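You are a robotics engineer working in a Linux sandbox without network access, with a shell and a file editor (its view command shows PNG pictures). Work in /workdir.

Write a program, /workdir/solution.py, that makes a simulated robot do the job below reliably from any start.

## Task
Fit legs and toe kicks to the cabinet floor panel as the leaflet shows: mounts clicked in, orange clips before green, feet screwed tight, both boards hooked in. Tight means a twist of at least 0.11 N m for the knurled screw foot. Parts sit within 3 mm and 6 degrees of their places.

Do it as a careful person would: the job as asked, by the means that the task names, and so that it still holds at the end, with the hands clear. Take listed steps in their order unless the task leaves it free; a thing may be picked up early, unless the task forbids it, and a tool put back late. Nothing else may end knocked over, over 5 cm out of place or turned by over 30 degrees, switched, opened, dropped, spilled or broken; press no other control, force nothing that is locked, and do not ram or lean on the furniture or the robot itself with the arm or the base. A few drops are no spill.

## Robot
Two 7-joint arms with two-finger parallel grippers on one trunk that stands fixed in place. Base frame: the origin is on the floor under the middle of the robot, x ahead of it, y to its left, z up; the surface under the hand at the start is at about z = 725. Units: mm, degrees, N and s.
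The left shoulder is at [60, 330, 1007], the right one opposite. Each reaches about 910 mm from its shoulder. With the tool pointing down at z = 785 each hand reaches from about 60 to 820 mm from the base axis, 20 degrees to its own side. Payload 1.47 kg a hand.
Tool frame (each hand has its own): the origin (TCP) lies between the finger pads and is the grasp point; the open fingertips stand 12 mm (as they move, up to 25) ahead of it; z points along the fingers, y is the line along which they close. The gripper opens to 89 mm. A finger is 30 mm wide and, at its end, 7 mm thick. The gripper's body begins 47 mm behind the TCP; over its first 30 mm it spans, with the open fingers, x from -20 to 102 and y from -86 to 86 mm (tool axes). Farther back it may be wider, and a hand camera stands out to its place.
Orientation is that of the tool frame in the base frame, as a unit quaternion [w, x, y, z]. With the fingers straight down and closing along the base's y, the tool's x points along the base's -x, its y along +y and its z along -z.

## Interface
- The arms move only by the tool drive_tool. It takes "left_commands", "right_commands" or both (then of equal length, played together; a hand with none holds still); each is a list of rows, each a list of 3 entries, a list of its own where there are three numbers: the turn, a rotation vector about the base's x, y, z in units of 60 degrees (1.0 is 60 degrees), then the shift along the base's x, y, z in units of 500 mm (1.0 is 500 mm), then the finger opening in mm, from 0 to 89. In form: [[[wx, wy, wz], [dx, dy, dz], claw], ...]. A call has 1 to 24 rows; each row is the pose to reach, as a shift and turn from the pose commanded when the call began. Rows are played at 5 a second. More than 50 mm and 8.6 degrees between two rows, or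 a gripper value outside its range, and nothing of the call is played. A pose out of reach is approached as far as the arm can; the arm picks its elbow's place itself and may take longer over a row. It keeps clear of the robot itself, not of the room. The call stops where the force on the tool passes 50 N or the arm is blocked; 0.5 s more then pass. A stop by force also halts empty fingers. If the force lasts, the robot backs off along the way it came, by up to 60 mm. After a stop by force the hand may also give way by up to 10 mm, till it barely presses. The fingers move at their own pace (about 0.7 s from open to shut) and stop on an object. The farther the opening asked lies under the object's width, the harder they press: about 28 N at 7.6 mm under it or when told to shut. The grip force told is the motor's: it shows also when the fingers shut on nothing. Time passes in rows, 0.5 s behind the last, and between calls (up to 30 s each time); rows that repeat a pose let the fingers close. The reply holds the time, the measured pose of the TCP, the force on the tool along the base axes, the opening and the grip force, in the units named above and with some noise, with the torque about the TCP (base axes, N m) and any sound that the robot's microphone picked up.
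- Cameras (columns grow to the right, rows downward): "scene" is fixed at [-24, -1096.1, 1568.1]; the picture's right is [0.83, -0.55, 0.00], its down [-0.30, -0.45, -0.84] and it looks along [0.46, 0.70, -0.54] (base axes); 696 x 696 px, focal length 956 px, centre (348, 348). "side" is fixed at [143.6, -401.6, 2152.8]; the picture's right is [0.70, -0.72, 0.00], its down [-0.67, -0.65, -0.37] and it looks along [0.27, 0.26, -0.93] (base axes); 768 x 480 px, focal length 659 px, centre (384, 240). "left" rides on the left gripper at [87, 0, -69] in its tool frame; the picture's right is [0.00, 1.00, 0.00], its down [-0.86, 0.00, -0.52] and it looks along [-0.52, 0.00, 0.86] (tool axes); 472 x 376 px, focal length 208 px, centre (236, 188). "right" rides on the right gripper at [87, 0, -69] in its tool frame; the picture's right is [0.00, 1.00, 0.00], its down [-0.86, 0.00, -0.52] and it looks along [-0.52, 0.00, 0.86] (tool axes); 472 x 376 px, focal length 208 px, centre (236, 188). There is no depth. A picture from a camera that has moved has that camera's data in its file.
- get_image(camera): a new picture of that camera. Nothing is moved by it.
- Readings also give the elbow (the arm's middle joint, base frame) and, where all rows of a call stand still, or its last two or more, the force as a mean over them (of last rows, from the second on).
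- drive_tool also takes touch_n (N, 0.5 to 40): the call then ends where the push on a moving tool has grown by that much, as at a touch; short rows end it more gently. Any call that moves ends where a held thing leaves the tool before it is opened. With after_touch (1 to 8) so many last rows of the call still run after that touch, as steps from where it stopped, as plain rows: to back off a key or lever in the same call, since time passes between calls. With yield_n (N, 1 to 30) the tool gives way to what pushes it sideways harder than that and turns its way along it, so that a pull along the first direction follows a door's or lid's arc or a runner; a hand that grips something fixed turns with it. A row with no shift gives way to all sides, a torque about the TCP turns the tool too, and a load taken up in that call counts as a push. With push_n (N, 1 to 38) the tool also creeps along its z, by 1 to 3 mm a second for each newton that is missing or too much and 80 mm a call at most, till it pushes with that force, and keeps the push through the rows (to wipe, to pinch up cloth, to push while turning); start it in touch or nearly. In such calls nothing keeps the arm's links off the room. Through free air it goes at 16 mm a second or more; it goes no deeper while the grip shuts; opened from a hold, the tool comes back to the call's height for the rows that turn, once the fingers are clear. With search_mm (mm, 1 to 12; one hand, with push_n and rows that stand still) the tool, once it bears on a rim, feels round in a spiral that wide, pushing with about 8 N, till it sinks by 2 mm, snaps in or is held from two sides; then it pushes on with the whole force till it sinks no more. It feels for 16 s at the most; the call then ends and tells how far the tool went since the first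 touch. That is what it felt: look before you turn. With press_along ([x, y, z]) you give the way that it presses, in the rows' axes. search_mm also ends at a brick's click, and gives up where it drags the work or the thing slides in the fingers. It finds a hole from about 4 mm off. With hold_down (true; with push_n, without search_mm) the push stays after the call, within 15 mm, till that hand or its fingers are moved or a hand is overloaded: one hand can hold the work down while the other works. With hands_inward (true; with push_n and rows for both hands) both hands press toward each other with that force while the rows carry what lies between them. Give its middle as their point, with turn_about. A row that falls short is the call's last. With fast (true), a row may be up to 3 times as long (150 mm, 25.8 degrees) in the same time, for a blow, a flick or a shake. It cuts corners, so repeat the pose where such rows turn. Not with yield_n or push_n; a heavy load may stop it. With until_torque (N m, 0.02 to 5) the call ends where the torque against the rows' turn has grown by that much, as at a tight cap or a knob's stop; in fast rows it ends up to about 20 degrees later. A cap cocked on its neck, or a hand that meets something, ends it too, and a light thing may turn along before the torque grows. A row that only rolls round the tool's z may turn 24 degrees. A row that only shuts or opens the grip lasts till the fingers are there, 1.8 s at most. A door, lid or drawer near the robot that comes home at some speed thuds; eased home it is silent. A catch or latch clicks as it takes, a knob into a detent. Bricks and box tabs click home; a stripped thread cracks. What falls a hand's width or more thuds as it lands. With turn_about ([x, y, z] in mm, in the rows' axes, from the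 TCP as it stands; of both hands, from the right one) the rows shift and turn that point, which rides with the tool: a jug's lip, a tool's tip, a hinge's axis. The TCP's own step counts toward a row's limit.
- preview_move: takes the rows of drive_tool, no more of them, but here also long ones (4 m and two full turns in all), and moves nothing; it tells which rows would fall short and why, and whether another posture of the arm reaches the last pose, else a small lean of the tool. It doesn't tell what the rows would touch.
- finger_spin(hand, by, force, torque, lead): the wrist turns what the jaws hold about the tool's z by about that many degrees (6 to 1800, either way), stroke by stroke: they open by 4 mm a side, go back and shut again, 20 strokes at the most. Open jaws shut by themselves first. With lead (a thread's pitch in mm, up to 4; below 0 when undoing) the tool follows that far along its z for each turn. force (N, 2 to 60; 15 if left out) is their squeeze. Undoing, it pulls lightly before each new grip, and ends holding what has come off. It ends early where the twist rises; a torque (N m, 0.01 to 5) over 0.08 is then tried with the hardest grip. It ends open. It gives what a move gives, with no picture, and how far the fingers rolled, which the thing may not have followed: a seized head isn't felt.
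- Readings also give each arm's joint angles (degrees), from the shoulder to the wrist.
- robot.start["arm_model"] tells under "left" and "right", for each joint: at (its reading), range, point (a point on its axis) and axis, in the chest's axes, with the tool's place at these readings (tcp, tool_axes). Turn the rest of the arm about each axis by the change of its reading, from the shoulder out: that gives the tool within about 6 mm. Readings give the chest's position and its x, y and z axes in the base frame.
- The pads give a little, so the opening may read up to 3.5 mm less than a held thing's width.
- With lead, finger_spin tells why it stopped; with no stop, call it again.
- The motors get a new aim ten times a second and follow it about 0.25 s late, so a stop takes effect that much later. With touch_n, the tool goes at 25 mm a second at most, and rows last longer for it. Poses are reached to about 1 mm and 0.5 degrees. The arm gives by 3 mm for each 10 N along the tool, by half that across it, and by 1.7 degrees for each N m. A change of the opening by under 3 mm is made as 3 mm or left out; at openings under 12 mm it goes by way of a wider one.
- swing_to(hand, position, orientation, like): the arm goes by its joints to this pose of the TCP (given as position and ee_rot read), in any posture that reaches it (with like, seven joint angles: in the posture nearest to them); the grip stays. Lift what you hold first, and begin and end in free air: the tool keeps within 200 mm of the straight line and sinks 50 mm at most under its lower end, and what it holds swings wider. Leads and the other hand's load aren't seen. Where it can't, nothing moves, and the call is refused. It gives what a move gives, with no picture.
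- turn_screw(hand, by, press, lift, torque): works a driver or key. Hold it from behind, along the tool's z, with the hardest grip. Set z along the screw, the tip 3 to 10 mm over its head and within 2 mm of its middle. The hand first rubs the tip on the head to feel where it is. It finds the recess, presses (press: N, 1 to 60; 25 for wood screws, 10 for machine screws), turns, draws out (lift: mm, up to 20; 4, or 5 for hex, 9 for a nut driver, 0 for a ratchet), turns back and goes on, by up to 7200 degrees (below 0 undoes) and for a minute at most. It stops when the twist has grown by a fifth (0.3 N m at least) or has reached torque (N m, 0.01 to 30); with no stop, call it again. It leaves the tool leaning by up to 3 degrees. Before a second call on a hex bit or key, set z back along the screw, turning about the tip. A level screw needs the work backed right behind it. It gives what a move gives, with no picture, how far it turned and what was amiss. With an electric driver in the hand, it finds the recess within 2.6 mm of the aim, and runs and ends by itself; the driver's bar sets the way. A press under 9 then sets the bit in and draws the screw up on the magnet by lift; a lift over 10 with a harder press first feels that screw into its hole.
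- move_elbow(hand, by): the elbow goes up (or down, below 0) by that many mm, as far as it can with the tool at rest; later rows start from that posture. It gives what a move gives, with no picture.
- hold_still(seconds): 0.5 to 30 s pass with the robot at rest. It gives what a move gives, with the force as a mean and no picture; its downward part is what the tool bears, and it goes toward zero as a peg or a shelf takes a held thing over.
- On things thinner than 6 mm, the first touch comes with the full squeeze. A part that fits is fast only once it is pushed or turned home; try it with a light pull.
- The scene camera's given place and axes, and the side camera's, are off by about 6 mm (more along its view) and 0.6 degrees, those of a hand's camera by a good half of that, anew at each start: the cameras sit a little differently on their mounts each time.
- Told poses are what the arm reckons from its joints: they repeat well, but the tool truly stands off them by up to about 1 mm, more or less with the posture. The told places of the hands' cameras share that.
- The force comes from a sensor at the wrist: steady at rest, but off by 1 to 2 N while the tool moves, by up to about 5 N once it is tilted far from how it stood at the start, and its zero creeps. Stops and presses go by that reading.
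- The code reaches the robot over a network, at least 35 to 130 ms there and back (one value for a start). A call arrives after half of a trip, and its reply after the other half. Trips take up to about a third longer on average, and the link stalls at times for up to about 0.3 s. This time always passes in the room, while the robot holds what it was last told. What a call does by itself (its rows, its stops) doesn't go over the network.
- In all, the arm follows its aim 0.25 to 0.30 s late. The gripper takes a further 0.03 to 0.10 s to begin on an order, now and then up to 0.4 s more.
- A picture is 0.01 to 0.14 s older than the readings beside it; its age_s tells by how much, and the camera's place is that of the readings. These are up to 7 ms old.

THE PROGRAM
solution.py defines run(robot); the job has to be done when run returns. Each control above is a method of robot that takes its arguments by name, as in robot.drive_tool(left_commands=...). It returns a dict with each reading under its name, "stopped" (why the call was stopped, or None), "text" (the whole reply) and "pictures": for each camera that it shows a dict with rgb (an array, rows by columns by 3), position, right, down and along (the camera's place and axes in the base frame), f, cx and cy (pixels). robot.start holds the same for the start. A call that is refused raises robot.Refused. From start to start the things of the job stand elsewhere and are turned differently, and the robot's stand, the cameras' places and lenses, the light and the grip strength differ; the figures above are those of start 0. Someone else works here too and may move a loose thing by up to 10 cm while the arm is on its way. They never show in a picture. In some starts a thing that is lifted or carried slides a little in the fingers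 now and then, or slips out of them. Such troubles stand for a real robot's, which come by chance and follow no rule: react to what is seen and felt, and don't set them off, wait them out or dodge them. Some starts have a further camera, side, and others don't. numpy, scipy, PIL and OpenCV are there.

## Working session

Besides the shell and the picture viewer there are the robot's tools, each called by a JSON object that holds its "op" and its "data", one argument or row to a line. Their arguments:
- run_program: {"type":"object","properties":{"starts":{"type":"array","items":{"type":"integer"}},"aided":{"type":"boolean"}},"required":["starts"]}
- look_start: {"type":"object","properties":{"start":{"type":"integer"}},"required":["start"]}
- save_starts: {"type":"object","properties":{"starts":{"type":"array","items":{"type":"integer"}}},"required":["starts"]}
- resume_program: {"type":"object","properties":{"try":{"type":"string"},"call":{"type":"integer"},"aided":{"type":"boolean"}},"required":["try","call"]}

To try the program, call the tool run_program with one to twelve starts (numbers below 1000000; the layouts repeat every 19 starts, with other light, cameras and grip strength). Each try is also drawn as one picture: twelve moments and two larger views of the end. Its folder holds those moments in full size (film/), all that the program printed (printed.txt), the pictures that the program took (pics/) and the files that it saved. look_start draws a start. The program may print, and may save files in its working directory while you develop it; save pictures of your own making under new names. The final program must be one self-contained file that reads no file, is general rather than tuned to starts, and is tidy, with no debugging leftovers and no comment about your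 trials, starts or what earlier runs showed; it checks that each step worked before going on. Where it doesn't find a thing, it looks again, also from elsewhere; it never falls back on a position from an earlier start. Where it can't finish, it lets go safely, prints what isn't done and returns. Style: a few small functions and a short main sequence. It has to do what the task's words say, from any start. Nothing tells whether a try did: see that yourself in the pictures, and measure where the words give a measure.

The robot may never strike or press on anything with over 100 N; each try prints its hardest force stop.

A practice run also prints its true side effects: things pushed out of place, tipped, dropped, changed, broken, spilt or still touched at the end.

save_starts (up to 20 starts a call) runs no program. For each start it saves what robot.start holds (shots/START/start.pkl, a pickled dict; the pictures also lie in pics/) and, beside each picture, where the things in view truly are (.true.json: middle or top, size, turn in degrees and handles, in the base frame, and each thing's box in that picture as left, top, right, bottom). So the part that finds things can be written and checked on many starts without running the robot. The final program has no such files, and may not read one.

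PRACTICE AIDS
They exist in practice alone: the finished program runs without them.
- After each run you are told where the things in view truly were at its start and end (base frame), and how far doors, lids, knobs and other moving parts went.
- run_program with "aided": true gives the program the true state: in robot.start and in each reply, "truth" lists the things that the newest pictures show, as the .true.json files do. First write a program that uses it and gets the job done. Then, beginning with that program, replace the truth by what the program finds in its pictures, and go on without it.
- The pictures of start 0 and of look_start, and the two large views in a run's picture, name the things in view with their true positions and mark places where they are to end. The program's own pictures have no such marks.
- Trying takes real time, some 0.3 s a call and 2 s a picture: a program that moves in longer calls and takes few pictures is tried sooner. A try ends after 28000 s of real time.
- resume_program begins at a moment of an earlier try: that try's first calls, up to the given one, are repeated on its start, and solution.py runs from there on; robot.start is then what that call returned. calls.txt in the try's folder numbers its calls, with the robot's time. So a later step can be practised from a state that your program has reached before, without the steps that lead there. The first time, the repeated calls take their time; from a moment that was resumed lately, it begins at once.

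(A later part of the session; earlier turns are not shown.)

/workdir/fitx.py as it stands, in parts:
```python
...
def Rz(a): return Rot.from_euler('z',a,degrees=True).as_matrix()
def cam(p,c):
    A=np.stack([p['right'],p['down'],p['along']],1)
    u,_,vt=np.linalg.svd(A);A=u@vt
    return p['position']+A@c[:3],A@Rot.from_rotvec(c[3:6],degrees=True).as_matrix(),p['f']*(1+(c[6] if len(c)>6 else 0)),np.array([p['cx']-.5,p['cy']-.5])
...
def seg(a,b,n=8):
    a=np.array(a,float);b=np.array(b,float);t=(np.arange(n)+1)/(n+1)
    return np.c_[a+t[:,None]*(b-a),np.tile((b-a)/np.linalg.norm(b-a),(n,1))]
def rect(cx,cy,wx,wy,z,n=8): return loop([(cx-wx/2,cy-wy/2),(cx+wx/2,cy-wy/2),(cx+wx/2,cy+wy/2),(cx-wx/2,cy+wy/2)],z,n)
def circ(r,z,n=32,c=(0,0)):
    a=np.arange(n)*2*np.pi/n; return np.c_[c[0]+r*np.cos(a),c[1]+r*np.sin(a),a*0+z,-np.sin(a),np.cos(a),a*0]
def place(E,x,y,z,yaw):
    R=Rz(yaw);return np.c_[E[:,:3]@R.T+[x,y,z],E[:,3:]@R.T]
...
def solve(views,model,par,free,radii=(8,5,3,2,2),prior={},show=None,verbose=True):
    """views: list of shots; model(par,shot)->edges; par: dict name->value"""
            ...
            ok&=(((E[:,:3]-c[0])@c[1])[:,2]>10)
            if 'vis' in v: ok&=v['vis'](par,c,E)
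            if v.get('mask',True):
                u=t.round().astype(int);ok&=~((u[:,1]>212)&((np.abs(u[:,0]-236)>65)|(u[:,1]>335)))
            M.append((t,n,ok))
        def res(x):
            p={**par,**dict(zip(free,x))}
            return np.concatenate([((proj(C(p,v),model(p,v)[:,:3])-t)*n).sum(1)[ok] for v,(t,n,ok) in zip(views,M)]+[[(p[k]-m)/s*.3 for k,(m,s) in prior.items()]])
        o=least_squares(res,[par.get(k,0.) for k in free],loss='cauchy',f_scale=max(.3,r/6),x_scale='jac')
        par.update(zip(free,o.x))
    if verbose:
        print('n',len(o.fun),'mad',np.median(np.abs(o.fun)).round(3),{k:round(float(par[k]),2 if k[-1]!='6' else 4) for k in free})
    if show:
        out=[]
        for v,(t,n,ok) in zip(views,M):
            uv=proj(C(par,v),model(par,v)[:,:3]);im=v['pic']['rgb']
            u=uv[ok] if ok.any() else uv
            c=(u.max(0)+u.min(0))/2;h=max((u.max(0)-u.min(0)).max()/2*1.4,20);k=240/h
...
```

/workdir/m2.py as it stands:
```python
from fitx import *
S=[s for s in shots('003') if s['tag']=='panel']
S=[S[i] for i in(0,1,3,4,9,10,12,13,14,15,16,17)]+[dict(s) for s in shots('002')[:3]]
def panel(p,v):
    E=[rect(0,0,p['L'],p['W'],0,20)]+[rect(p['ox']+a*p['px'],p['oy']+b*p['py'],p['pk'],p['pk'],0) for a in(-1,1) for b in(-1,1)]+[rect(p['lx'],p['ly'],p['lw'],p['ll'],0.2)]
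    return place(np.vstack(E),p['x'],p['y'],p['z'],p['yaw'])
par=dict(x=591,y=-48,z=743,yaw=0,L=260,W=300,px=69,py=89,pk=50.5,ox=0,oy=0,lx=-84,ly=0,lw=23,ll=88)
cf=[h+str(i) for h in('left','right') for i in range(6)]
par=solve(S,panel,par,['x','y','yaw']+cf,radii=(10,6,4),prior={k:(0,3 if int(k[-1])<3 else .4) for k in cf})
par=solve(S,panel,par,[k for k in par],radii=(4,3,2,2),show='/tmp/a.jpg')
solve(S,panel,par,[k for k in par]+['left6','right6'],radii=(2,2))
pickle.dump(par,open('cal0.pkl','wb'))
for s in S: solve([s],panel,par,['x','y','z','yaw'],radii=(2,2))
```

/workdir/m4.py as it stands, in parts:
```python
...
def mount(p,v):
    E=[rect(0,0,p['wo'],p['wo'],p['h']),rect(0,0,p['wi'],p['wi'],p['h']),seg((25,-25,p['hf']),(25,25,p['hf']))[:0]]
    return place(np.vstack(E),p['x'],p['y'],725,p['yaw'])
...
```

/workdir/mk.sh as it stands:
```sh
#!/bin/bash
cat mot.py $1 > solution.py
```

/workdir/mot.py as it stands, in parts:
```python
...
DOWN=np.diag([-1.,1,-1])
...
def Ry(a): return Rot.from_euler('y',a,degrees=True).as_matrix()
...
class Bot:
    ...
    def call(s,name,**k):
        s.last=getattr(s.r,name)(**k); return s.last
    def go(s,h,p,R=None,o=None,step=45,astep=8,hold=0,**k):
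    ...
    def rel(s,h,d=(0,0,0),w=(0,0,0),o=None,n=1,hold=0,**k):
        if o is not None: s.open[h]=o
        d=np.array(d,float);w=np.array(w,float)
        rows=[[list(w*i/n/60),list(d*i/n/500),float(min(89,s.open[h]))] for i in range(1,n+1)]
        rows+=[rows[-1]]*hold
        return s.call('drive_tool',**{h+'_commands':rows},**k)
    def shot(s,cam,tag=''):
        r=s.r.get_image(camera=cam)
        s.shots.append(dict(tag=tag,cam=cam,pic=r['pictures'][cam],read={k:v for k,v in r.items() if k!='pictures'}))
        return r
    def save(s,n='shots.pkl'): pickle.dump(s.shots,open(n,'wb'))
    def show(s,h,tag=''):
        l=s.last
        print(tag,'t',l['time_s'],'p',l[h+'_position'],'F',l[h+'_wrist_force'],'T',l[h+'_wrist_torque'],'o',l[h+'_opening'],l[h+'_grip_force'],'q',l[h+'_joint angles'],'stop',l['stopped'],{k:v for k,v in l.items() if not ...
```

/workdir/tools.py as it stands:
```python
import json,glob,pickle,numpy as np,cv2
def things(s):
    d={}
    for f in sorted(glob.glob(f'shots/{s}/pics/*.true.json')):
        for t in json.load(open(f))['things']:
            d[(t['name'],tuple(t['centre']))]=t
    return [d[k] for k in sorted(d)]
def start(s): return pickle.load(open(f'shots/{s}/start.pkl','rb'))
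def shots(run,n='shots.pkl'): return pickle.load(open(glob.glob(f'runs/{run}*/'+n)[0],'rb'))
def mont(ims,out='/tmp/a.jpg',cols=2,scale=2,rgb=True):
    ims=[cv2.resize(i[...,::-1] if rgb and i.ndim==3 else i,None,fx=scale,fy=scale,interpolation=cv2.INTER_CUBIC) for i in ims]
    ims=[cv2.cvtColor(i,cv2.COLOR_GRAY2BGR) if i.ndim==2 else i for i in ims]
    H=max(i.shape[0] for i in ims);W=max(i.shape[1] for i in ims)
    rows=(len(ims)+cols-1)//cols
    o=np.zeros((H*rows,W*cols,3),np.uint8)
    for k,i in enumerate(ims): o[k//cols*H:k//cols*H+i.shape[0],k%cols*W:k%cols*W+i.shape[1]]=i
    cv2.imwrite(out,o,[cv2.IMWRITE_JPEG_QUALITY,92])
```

View /tmp/a.jpg

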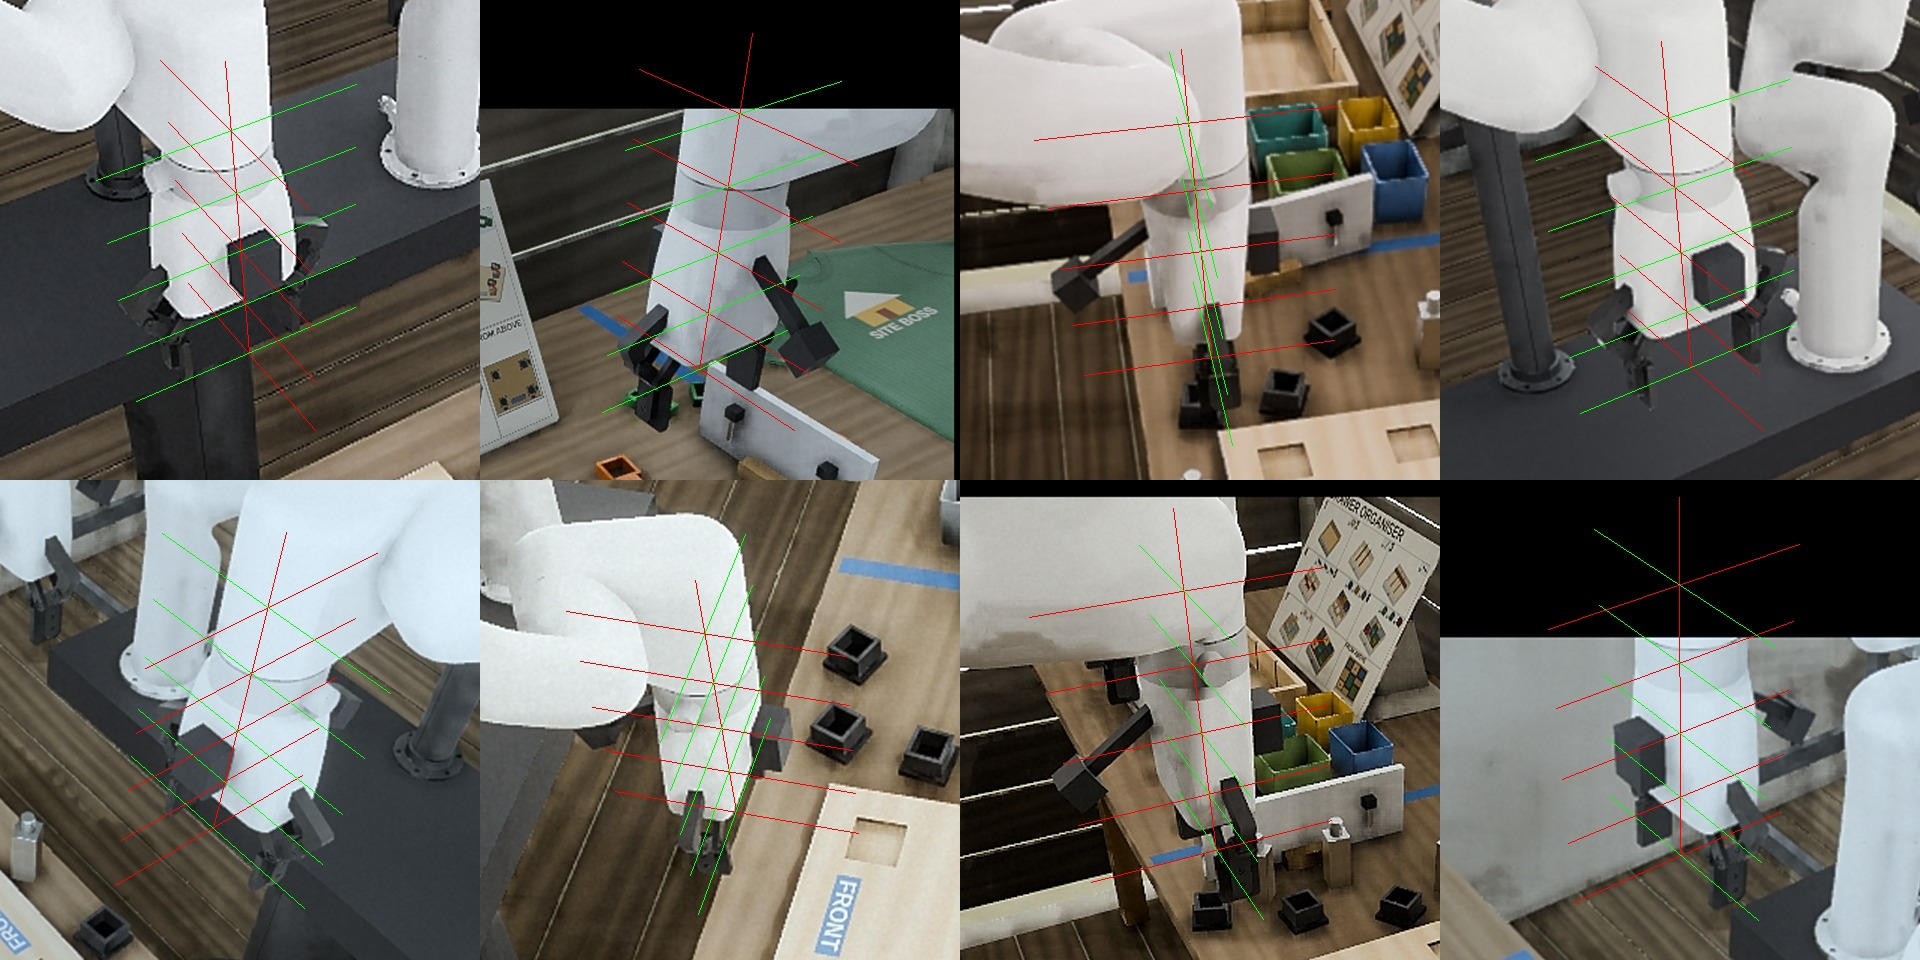

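```bash
cd /workdir; sed -i "s/,seg((25,-25,p\['hf'\]),(25,25,p\['hf'\]))\[:0\]//" m4.py; python3 m4.py
```

```text
n 2835 mad 0.15 {'x': 587.96, 'y': -50.58, 'yaw': -0.08, 'pk': 50.6, 'lx': -84.8, 'lw': 23.66, 'll': 89.63, 'left0': 2.36, 'left1': 2.7, 'left2': 0.12, 'left3': 0.1, 'left4': 0.0, 'left5': -0.05, 'right0': 0.25, 'right1': -2.63, 'right2': -5.76, 'right3': -0.09, 'right4': -0.19, 'right5': -0.3}
n 256 mad 0.176 {'x': 466.92, 'y': 142.3, 'yaw': 0.09, 'wo': 39.98, 'wi': 30.84, 'h': 30.52}
n 218 mad 1.047 {'x': 447.5, 'y': -312.7, 'yaw': -39.0, 'w': 40.0, 'wi': 30.8, 'e': 25.0, 'l': 45.59, 'd': 36.67, 'hx': 9.85, 'hy': 8.07, 'h': 14.0}
n 186 mad 0.147 {'x': 709.54, 'y': 156.71, 'yaw': 153.18, 'w': 29.62, 'h': 74.43, 'r': 7.65, 'H': 95.19}
n 48 mad 0.241 {'x': 432.43, 'y': -451.44, 'r': 22.69, 'H': 36.96}
```

View /tmp/a.jpg

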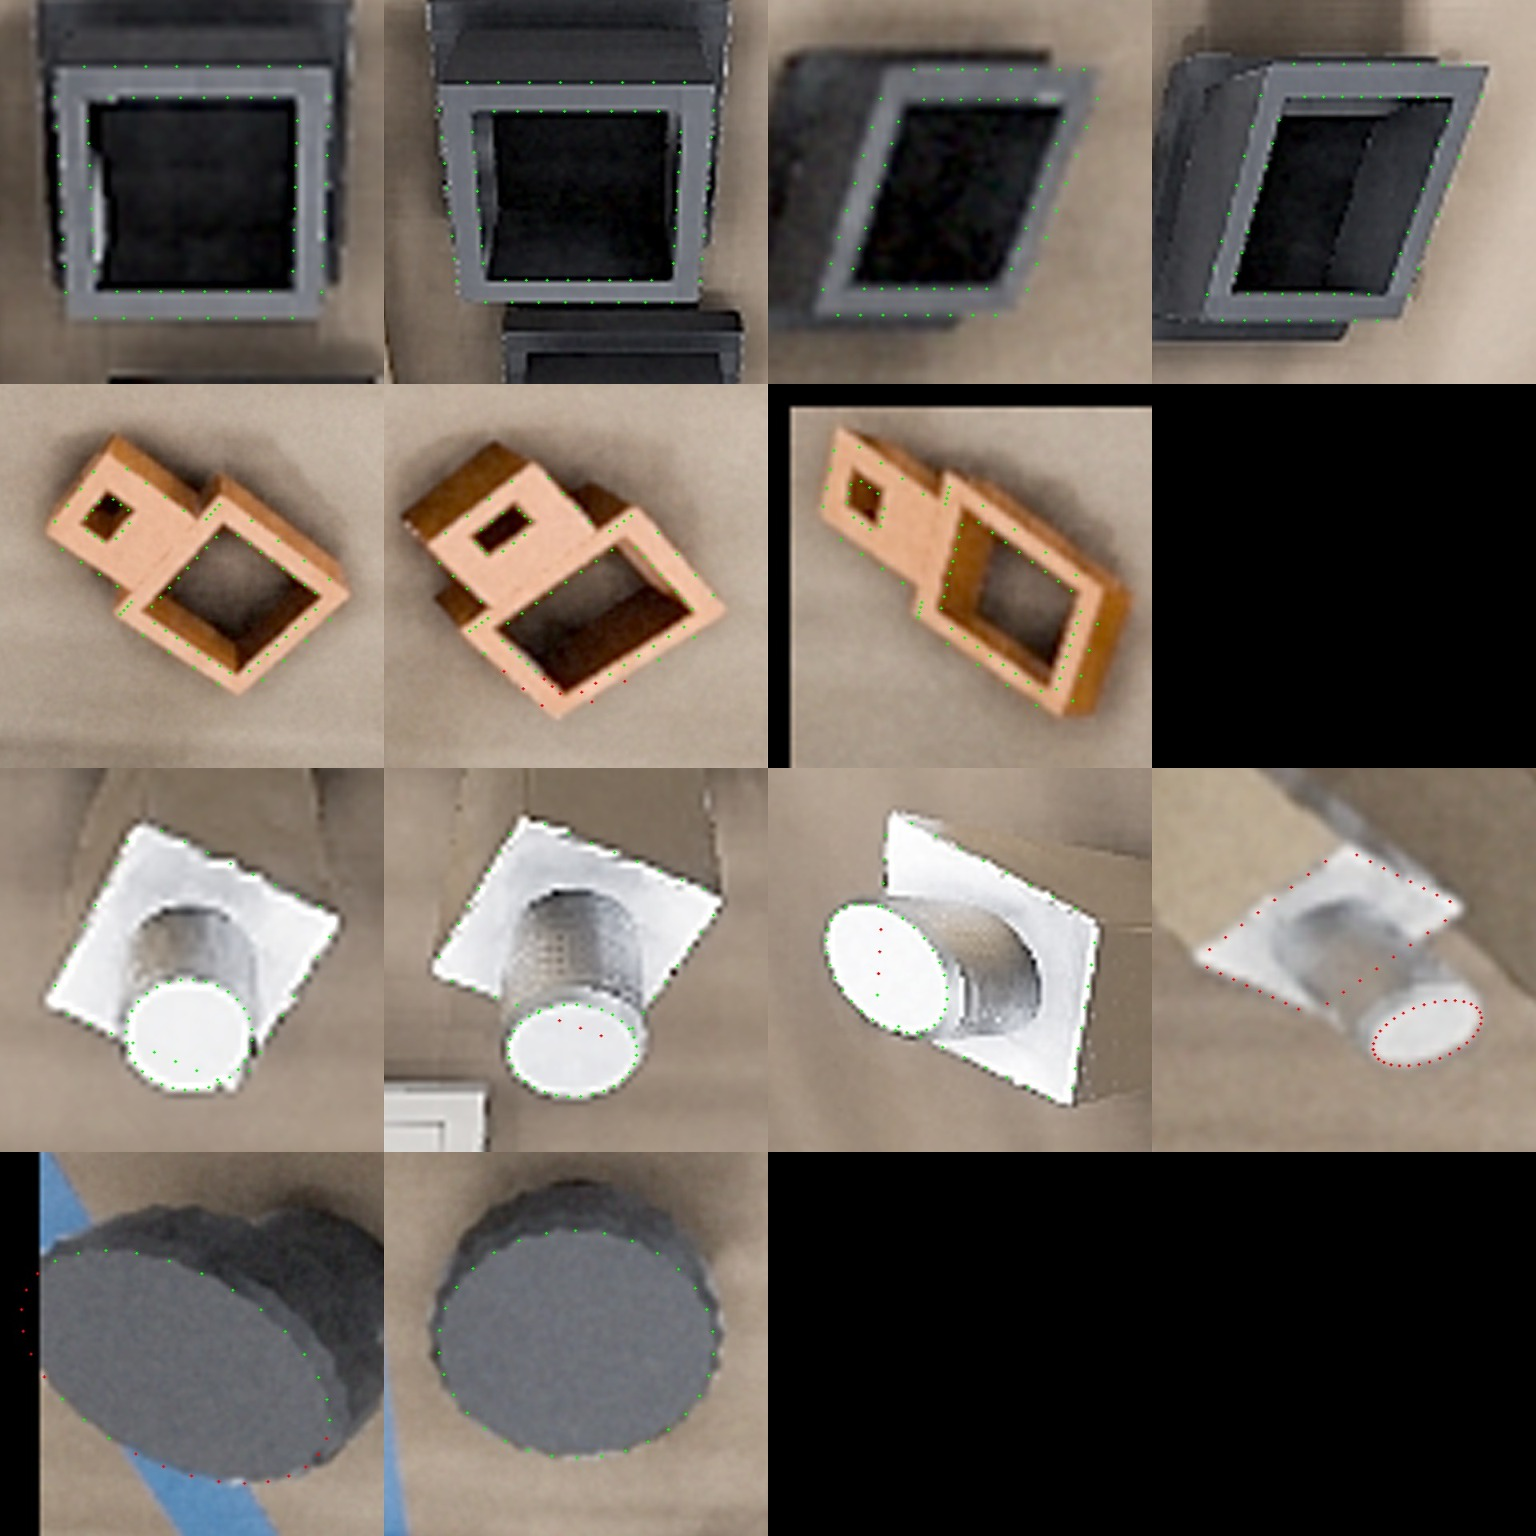

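```bash
cd /workdir; python3 - <<'E'
s=open('fitx.py').read()
s=s.replace("""        o=least_squares(res,[par.get(k,0.) for k in free],loss='cauchy',f_scale=max(.3,r/6),x_scale='jac')
""","""        x=np.array([par.get(k,0.) for k in free],float)
        for it in range(4):
            r0=res(x);J=np.stack([(res(x+1e-4*e)-r0)/1e-4 for e in np.eye(len(x))],1);w=1/(1+(r0/max(.3,r/4))**2)
            x=x-np.linalg.solve(J.T@(J*w[:,None])+1e-2*np.eye(len(x)),J.T@(w*r0))
        import types;o=types.SimpleNamespace(x=x,fun=res(x))
""")
open('fitx.py','w').write(s)
E
python3 m4.py
cat > e3.py <<'E'
def run(robot):
    b=Bot(robot)
    h='left'
    b.go('right',[450,-300,1050],DOWN)
    b.go(h,[520,200,1000],Rz(90)@DOWN)
    for p,t in(([490,250,880],0),([490,250,860],25),([680,250,880],0),([660,262,850],20),([580,260,930],25)):
        b.go(h,p,Rz(90)@Ry(-t)@DOWN,hold=1); b.show(h); b.shot(h,'board')
    b.go(h,[480,320,950],DOWN)
    b.go(h,[480,310,870],DOWN); b.shot(h,'board')
    b.go(h,[440,305,870],DOWN); b.shot(h,'board')
    b.go(h,[440,305,950],DOWN)
    b.go(h,[420,143,860],Ry(-30)@DOWN);b.go(h,[420,143,800],Ry(-30)@DOWN);b.show(h); b.shot(h,'mount')
    b.go(h,[420,300,1000],DOWN)
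    h='right'
    b.go(h,[400,-451,880],Ry(-30)@DOWN);b.go(h,[385,-451,790],Ry(-30)@DOWN);b.show(h); b.shot(h,'foot')
    b.go(h,[385,-451,950],DOWN)
    b.go(h,[640,-330,950],Rz(-90)@DOWN)
    for p,t in(([640,-350,930],25),([570,-350,880],10),([700,-350,880],10)):
        b.go(h,p,Rz(-90)@Ry(-t)@DOWN,hold=1); b.show(h); b.shot(h,'short')
    b.go(h,[600,-250,1000],DOWN)
    b.go(h,[640,-80,1000],DOWN); b.shot(h,'leaf')
    b.go(h,[560,-330,1050],Rz(15)@Ry(-20)@DOWN); b.shot(h,'leaf')
    b.save()
E
./mk.sh e3.py
```

```text
n 2835 mad 0.153 {'x': 587.92, 'y': -50.58, 'yaw': -0.1, 'pk': 50.57, 'lx': -84.76, 'lw': 23.66, 'll': 89.61, 'left0': 2.5, 'left1': 2.67, 'left2': 0.19, 'left3': 0.1, 'left4': -0.03, 'left5': -0.04, 'right0': 0.32, 'right1': -2.68, 'right2': -5.74, 'right3': -0.09, 'right4': -0.2, 'right5': -0.29}
n 256 mad 0.199 {'x': 466.92, 'y': 142.36, 'yaw': 0.07, 'wo': 39.97, 'wi': 30.82, 'h': 30.5}
n 219 mad 0.128 {'x': 446.28, 'y': -313.51, 'yaw': -39.18, 'w': 40.21, 'wi': 30.34, 'e': 24.37, 'l': 44.6, 'd': 35.89, 'hx': 10.44, 'hy': 7.34, 'h': 13.78}
n 172 mad 0.21 {'x': 709.38, 'y': 156.73, 'yaw': 152.28, 'w': 31.35, 'h': 78.19, 'r': 7.64, 'H': 95.28}
n 48 mad 0.319 {'x': 432.37, 'y': -451.37, 'r': 22.72, 'H': 37.0}
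```

{"op": "run_program", "data": {
  "starts": [0]
}}

```text
start 0: the program ran to its end; ended at 45 s after 38 calls; force stops 0; side effects: none; picture: runs/004_start0/film.png
truly, at the start (base frame, mm): square cabinet leg middle [727.0, 229.0, 772.0], turned 150.0 degrees; square cabinet leg middle [503.0, 386.0, 772.0], turned -172.0 degrees; square cabinet leg middle [711.0, 158.0, 772.0], turned 152.0 degrees; square cabinet leg middle [565.0, 416.0, 772.0], turned 135.0 degrees; orange kick clip middle [440.0, -322.0, 732.0], turned -39.0 degrees; orange kick clip middle [762.0, -151.0, 732.0], turned 0.0 degrees; green kick clip middle [662.0, -525.0, 732.0], turned -114.0 degrees; green kick clip middle [825.0, -358.0, 732.0], turned -117.0 degrees; long toe kick middle [582.0, 324.0, 779.0], turned 179.0 degrees; short toe kick middle [639.0, -416.0, 779.0], turned -1.0 degrees; black leg mount middle [468.0, 143.0, 740.0], turned -180.0 degrees; knurled screw foot middle [434.0, -451.0, 743.0], turned -24.0 degrees; black leg mount middle [443.0, 253.0, 740.0], turned 177.0 degrees; knurled screw foot middle [560.0, -500.0, 743.0], turned 175.0 degrees; black leg mount middle [539.0, 151.0, 740.0], turned -90.0 degrees; knurled screw foot middle [665.0, -268.0, 743.0], turned -106.0 degrees
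truly, at the end (base frame, mm): square cabinet leg middle [727.0, 229.0, 772.0], turned 150.0 degrees; square cabinet leg middle [503.0, 386.0, 772.0], turned -172.0 degrees; square cabinet leg middle [711.0, 158.0, 772.0], turned 152.0 degrees; square cabinet leg middle [565.0, 416.0, 772.0], turned 135.0 degrees; orange kick clip middle [440.0, -322.0, 732.0], turned -39.0 degrees; orange kick clip middle [762.0, -151.0, 732.0], turned 0.0 degrees; green kick clip middle [662.0, -525.0, 732.0], turned -114.0 degrees; green kick clip middle [825.0, -358.0, 732.0], turned -117.0 degrees; long toe kick middle [582.0, 324.0, 779.0], turned 179.0 degrees; short toe kick middle [639.0, -416.0, 779.0], turned -1.0 degrees; black leg mount middle [468.0, 143.0, 740.0], turned -180.0 degrees; knurled screw foot middle [434.0, -451.0, 743.0], turned -24.0 degrees; black leg mount middle [443.0, 253.0, 740.0], turned 177.0 degrees; knurled screw foot middle [560.0, -500.0, 743.0], turned 175.0 degrees; black leg mount middle [539.0, 151.0, 740.0], turned -90.0 degrees; knurled screw foot middle [665.0, -268.0, 743.0], turned -106.0 degrees
 t 6.0 p [489.8, 249.9, 880.5] F [0.0, -0.1, 0.0] T [0.01, 0.0, 0.0] o 88.9 0.0 q [64.9, 0.9, -54.4, 131.6, 1.0, 47.9, -80.1] stop None {}
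 t 7.8 p [490.2, 249.7, 859.8] F [0.9, -0.5, 0.4] T [0.04, 0.11, 0.06] o 88.9 0.1 q [76.4, 15.6, -57.6, 126.7, -13.1, 53.5, -62.5] stop None {}
 t 9.7 p [680.0, 250.0, 879.3] F [0.1, 0.1, 0.0] T [-0.01, 0.0, 0.0] o 88.9 0.1 q [33.4, 40.5, -36.4, 81.8, 24.7, 66.1, -96.5] stop None {}
 t 11.2 p [660.1, 262.2, 850.8] F [0.7, -0.3, 0.3] T [0.02, 0.1, 0.05] o 88.9 0.1 q [45.0, 44.2, -43.3, 87.4, 10.5, 61.4, -85.3] stop None {}
 t 12.7 p [579.8, 260.9, 929.6] F [0.7, -0.7, 0.1] T [0.08, 0.1, 0.06] o 88.9 0.1 q [63.9, 27.1, -55.1, 103.1, -2.7, 65.7, -77.9] stop None {}
 t 21.9 p [420.2, 142.1, 799.7] F [1.4, 0.5, 0.0] T [-0.07, 0.16, -0.04] o 88.9 0.1 q [48.7, 2.3, -24.6, 150.6, -93.4, 10.9, -65.1] stop None {}
 t 28.1 p [384.7, -451.2, 789.5] F [0.2, 0.1, -0.2] T [0.01, 0.03, 0.0] o 88.9 0.2 q [50.4, -35.5, -100.4, 159.0, -114.9, 10.7, -123.8] stop None {}
 t 34.7 p [639.6, -349.0, 930.4] F [0.0, 0.0, 0.4] T [0.05, 0.0, 0.01] o 88.9 0.0 q [57.9, 48.0, -70.8, 92.4, 21.6, 67.0, -102.1] stop None {}
 t 36.1 p [569.4, -349.6, 879.8] F [0.0, -0.1, 0.2] T [0.03, 0.0, 0.01] o 88.9 0.0 q [65.3, 35.4, -72.3, 114.4, 28.7, 56.3, -110.3] stop None {}
 t 37.6 p [700.6, -350.7, 880.1] F [0.3, -0.1, 0.8] T [0.05, 0.03, 0.0] o 88.9 0.1 q [37.0, 53.3, -57.1, 75.6, 34.3, 71.0, -107.5] stop None {}
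```

```bash
cd /workdir; python3 -c "
from tools import *
S=shots('004')
mont([s['pic']['rgb'] for s in S],cols=4,scale=1)"
```

```text
(no output)
```

View /tmp/a.jpg

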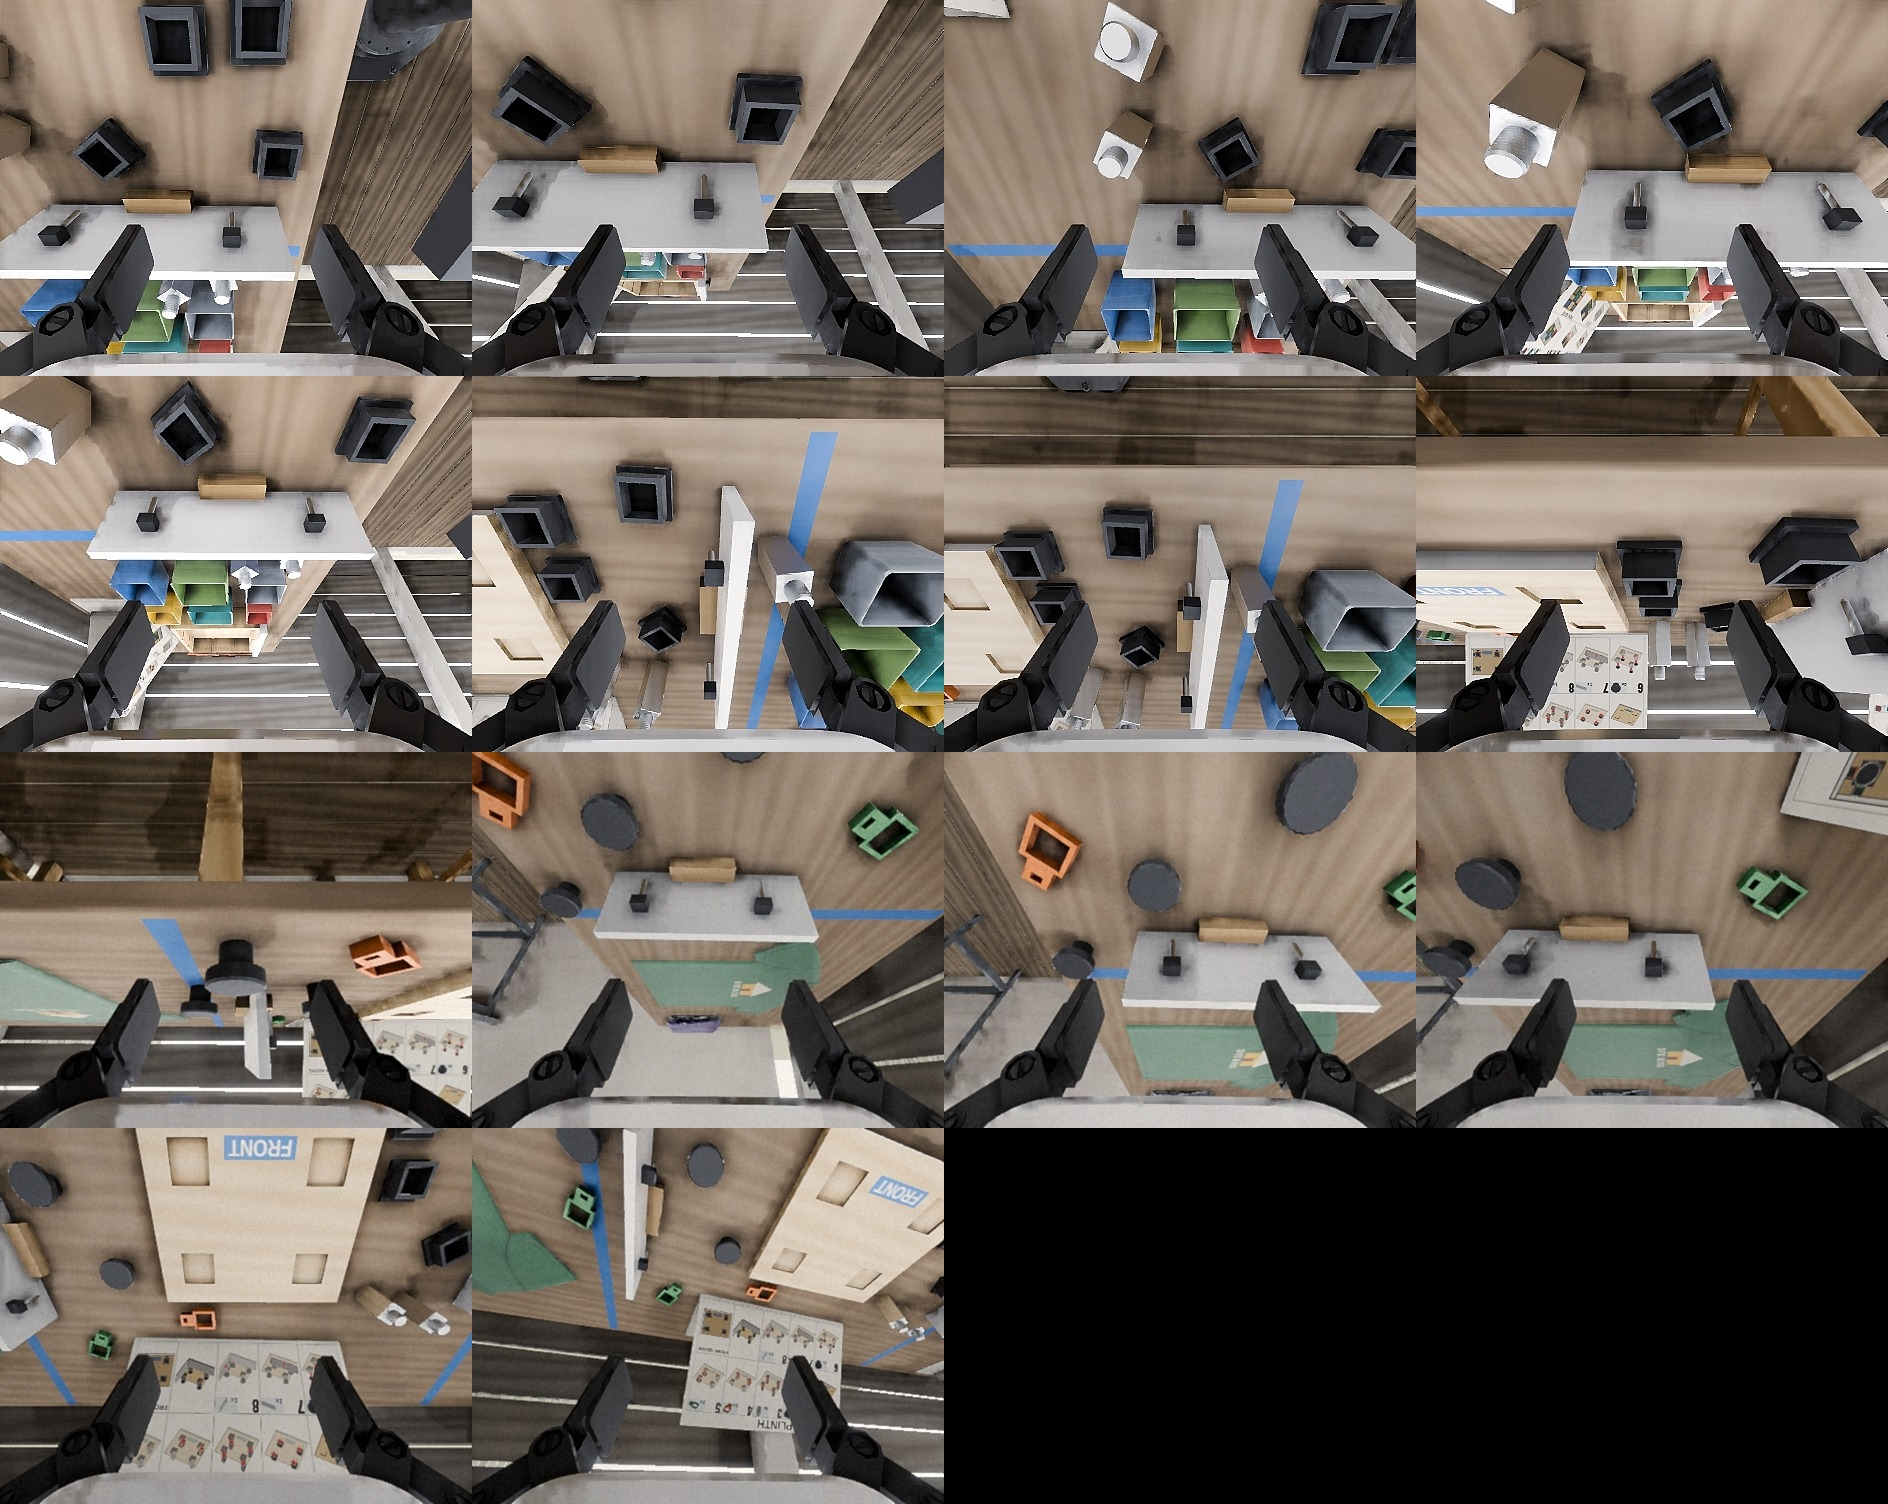

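```bash
cd /workdir; cat > m5.py <<'E'
from fitx import *
S=shots('004');S2=shots('002');cal=pickle.load(open('cal1.pkl','rb'))
cf=[h+str(i) for h in('left','right') for i in range(6)]
cal={k:cal[k] for k in cf}
def vrect(x0,x1,y,z0,z1,n): 
    p=[(x0,y,z0),(x1,y,z0),(x1,y,z1),(x0,y,z1)];return np.vstack([seg(a,b,n) for a,b in zip(p,p[1:]+p[:1])])
def board(p,v):
    L=p['L']/2
    E=[rect(0,-p['t']/2,p['L'],p['t'],p['H'],12),seg((L,0,0),(L,0,p['H'])),seg((-L,0,0),(-L,0,p['H']))]
    for b in(p['b1'],p['b2']):
        w=p['bw']/2
        E+=[seg((b-w,p['bd'],p['z0']),(b+w,p['bd'],p['z0']),4),seg((b-w,0,p['z1']),(b+w,0,p['z1']),4),seg((b-w,p['bd'],p['z1']),(b+w,p['bd'],p['z1']),4)]
        side=np.sign(((v['pic']['position']-[p['x'],p['y'],0])@Rz(p['yaw']))[0]-p['b1']*0-b)
        E+=[seg((b-side*w,p['bd'],p['z0']),(b-side*w,p['bd'],p['z1']),4),seg((b-side*w,p['bd'],p['z1']),(b-side*w,0,p['z1']),4)]
        c=(v['pic']['position']-[p['x'],p['y'],0])@Rz(p['yaw'])-[b,p['pd'],0];c=c[:2]/np.linalg.norm(c[:2])
        for s in(-1,1): q=np.array([b,p['pd']])+s*p['pr']*np.array([c[1],-c[0]]);E+=[seg((*q,p['zp']+3),(*q,p['z0']-8),4)]
        q=np.array([b,p['pd']])+p['pr']*c*.8;e=np.array([c[1],-c[0]])
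        E+=[seg((*(q-e),p['zp']),(*(q+e),p['zp']),2)]
    return place(np.vstack(E),p['x'],p['y'],729,p['yaw'])
g=dict(L=296,t=12,H=100,b1=-90,b2=90,bw=16,bd=16,z0=56,z1=70,pd=9,pr=3,zp=26)
def bpl(p,u,v,x,y,yaw,off):
    C=cam(p,np.array([cal[k] for k in cf[:6]] if y>0 else [cal[k] for k in cf[6:]]));d=C[1]@np.array([(u-C[3][0])/C[2],(v-C[3][1])/C[2],1]);R=Rz(yaw);o=(C[0]-[x,y,729])@R;d=d@R
    return (o+d*(off-o[1])/d[1]).round(1)
for uv,off in(((139,141),16),((158,141),16),((137,156),0),((148,122),9),((306,141),16),((326,156),0),((307,122),9)): print(bpl(S[4]['pic'],*uv,581,326,179,off))
for uv,off in(((158,145),16),((176,146),16),((159,160),0),((169,129),9),((283,147),16),((301,162),0),((288,130),9)): print(bpl(S[9]['pic'],*uv,638,-419,-1,off))
for s in S: s['mask']=False
solve(S[:5],board,{**cal,**g,'x':581,'y':326,'yaw':179},['x','y','yaw']+list(g),radii=(6,4,3,2,1.5),show='/tmp/1.jpg')
g.update(L=243,b1=-70,b2=70)
solve(S[9:12],board,{**cal,**g,'x':638,'y':-419,'yaw':-1},['x','y','yaw']+list(g),radii=(6,4,3,2,1.5),show='/tmp/2.jpg')
mont([cv2.imread(f'/tmp/{i}.jpg') for i in(1,2)],cols=1,scale=1,rgb=False)
E
python3 m5.py
```

```text
[-97.5  16.   65.1]
[-77.6  16.   64.9]
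[-103.9    0.    71.7]
[-99.5   9.   25.6]
[79.7 16.  63. ]
[105.7   0.   69.6]
[90.8  9.  22.8]
[-86.4  16.   59.7]
[-66.1  16.   60.8]
[-88.2   0.   67.8]
[-82.3   9.   24.6]
[54.1 16.  59.7]
[77.5  0.  67.5]
[66.2  9.  22.8]
n 525 mad 0.18 {'x': 581.05, 'y': 324.85, 'yaw': 179.27, 'L': 295.96, 't': 12.47, 'H': 100.09, 'b1': -90.12, 'b2': 90.08, 'bw': 17.76, 'bd': 15.59, 'z0': 58.41, 'z1': 71.81, 'pd': 10.0, 'pr': 2.93, 'zp': 27.59}
n 363 mad 0.226 {'x': 638.09, 'y': -416.02, 'yaw': -1.5, 'L': 242.45, 't': 12.08, 'H': 99.55, 'b1': -78.77, 'b2': 66.07, 'bw': 12.34, 'bd': 15.23, 'z0': 57.74, 'z1': 70.94, 'pd': 2.79, 'pr': 0.09, 'zp': 17.94}
```

View /tmp/1.jpg

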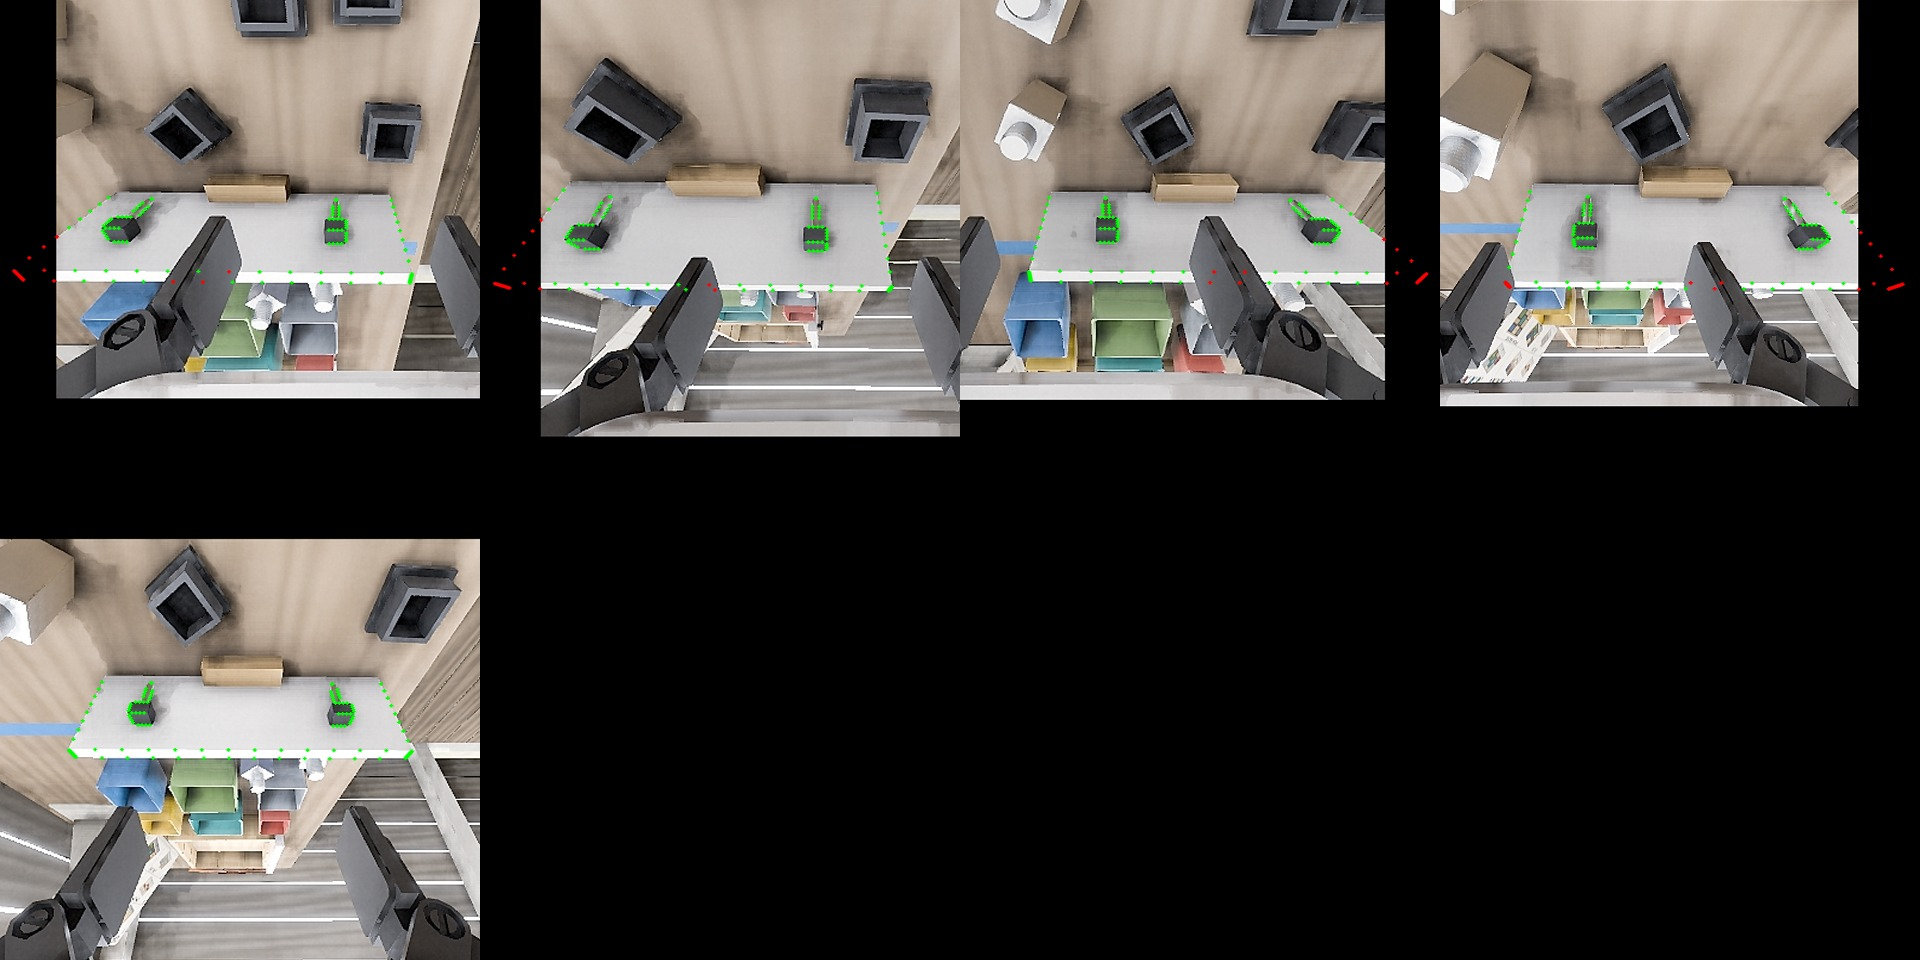

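```bash
cd /workdir; sed -i 's/g.update(L=243,b1=-70,b2=70)/g.update(L=243,b1=-76.5,b2=63.5,bw=18,z0=58,z1=72,pd=10,zp=28)/; s/radii=(6,4,3,2,1.5),show=.\/tmp\/2.jpg./radii=(3,2,1.5),show="\/tmp\/2.jpg"/' m5.py
cat >> m5.py <<'E'
def crop(im,u,v,h): return cv2.resize((255*(im[v-h:v+h,u-h:u+h]/255)**.6).astype('u1'),(600,600),interpolation=cv2.INTER_CUBIC)
def mount(p,v):
    E=[rect(0,0,40,40,30),seg((-25,-25,0),(-25,25,0)),seg((-25,-25,p['hf']),(-25,25,p['hf'])),seg((-20,-20,p['hf']),(-20,20,p['hf']))]
    return place(np.vstack(E),p['x'],p['y'],725,p['yaw'])
solve([S[7]],mount,{**cal,'x':467,'y':142.3,'yaw':0,'hf':6},['x','y','yaw','hf'],radii=(2,1.5),show='/tmp/1.jpg')
def foot(p,v):
    E=[circ(p['r'],37),circ(p['r'],p['h'])[10:23],circ(p['n'],0)[9:24],seg((0,p['n'],0),(0,p['n'],12),3),seg((0,-p['n'],0),(0,-p['n'],12),3)]
    return place(np.vstack(E),p['x'],p['y'],725,0)
solve([S[8]],foot,{**cal,'x':432.4,'y':-451.4,'r':23,'h':25,'n':14},['x','y','r','h','n'],radii=(3,2,1.5),show='/tmp/2.jpg')
def tri(obs):
    A=0;b=0
    for s,u,v in obs:
        C=cam(s['pic'],np.array([cal.get(s['cam']+str(i),0) for i in range(6)]));d=C[1]@np.array([(u-C[3][0])/C[2],(v-C[3][1])/C[2],1]);d/=np.linalg.norm(d);P=np.eye(3)-np.outer(d,d);A=A+P;b=b+P@C[0]
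    return np.linalg.solve(A,b).round()
st=start(0);sc=dict(cam='scene',pic=st['pictures']['scene']);sd=dict(cam='side',pic=st['pictures']['side'])
print('leaflet',[tri([(sc,*a),(sd,*b)]) for a,b in(((437,136),(472,31)),((620,224),(628,152)),((520,412),(555,247)),((365,296),(421,135)))])
print('bin',tri([(sc,211,199),(sd,275,48)]),tri([(sc,259,201),(sd,319,58)]),tri([(sc,238,190),(sd,294,35)]))
mont([cv2.imread(f'/tmp/{i}.jpg') for i in(1,2)],cols=2,scale=1,rgb=False)
E
python3 m5.py | tail -5
cat > e4.py <<'E'
def run(robot):
    b=Bot(robot)
    h='left'
    b.go('right',[450,-350,1000],DOWN)
    P=np.array([517.9,39.5])
    def grab(h,xy,z,R,o):
        b.go(h,[*xy,900],R,o=o,hold=1); b.go(h,[*xy,z+15],R);b.go(h,[*xy,z],R,hold=1); b.rel(h,o=0); b.show(h,'grip')
        b.rel(h,(0,0,900-z),n=4); b.call('hold_still',seconds=1); b.show(h,'lifted');b.shot(h,'held')
    grab(h,[466.9,142.3],757,DOWN,62)
    b.go(h,[*P,900],DOWN);b.go(h,[*P,782],DOWN,hold=1);b.go(h,[*P,782],DOWN,hold=1);b.shot(h,'pre')
    b.rel(h,(0,0,-16),n=16,touch_n=4);b.show(h,'touch')
    for i in range(6):
        b.rel(h,(0,0,-1.5),n=2,hold=2);b.show(h,'push')
        if b.last[h+'_wrist_force'][2]>28:break
    b.shot(h,'in')
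    b.rel(h,(0,0,0),hold=3,push_n=2);b.show(h,'relax')
    b.rel(h,(0,0,8),n=8,touch_n=5);b.show(h,'pull')
    b.rel(h,o=62);b.rel(h,(0,0,120),n=4);b.shot(h,'done')
    grab(h,[709.4,156.7],795,Rz(62.5)@DOWN,55)
    b.go(h,[*P,900],Rz(90)@DOWN);b.go(h,[*P,845],Rz(90)@DOWN,hold=1);b.go(h,[*P,845],Rz(90)@DOWN,hold=1);b.shot(h,'pre')
    b.rel(h,(0,0,-40),n=20,touch_n=4);b.show(h,'touch')
    b.rel(h,hold=5,push_n=20,search_mm=4);b.show(h,'search')
    b.rel(h,hold=5,push_n=30);b.show(h,'push');b.shot(h,'in')
    b.rel(h,(0,0,0),hold=3,push_n=2);b.show(h,'relax')
    b.rel(h,(0,0,8),n=8,touch_n=5);b.show(h,'pull')
    b.rel(h,o=55);b.rel(h,(0,0,100),n=4);b.shot(h,'done')
    b.go(h,[450,300,1000],DOWN)
    h='right'
    grab(h,[446.3,-313.5],752,Rz(-129)@DOWN,60)
    b.go(h,[*P,900],Rz(-180)@DOWN);b.go(h,[*P,870],Rz(-180)@DOWN,hold=1);b.go(h,[*P,870],Rz(-180)@DOWN,hold=1);b.shot(h,'pre')
    b.rel(h,(0,0,-80),n=20,touch_n=3);b.show(h,'touch');b.shot(h,'touch')
    b.rel(h,hold=5,push_n=10,search_mm=4);b.show(h,'search');b.shot(h,'in')
    b.rel(h,o=60);b.rel(h,(0,0,100),n=4);b.shot(h,'done')
    b.go(h,[450,-300,900],Rz(-90)@DOWN)
    grab(h,[432.4,-451.4],769,Rz(-90)@DOWN,66)
    b.go(h,[*P,920],Rz(-90)@DOWN);b.go(h,[*P,890],Rz(-90)@DOWN,hold=1);b.go(h,[*P,890],Rz(-90)@DOWN,hold=1);b.shot(h,'pre')
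    b.rel(h,(0,0,-30),n=20,touch_n=3);b.show(h,'touch');b.shot(h,'touch')
    for i in range(3):
        b.call('finger_spin',hand=h,by=720,torque=0.16,lead=2.);b.show(h,'spin');b.shot(h,'spin')
    b.rel(h,(0,0,60),n=4,o=70);b.shot(h,'done')
    b.save()
E
./mk.sh e4.py
```

```text
n 365 mad 0.189 {'x': 638.09, 'y': -416.03, 'yaw': -1.5, 'L': 242.46, 't': 12.07, 'H': 99.55, 'b1': -76.56, 'b2': 63.41, 'bw': 16.84, 'bd': 15.31, 'z0': 57.76, 'z1': 70.95, 'pd': 9.43, 'pr': 2.7, 'zp': 27.42}
n 56 mad 0.258 {'x': 466.85, 'y': 142.54, 'yaw': -0.49, 'hf': 5.75}
n 65 mad 0.158 {'x': 430.19, 'y': -451.5, 'r': 23.08, 'h': 23.43, 'n': 14.23}
leaflet [array([970., 130., 982.]), array([ 958., -297.,  989.]), array([ 813., -299.,  727.]), array([827., 131., 711.])]
bin [733. 555. 764.] [777. 432. 795.] [789. 543. 775.]
```

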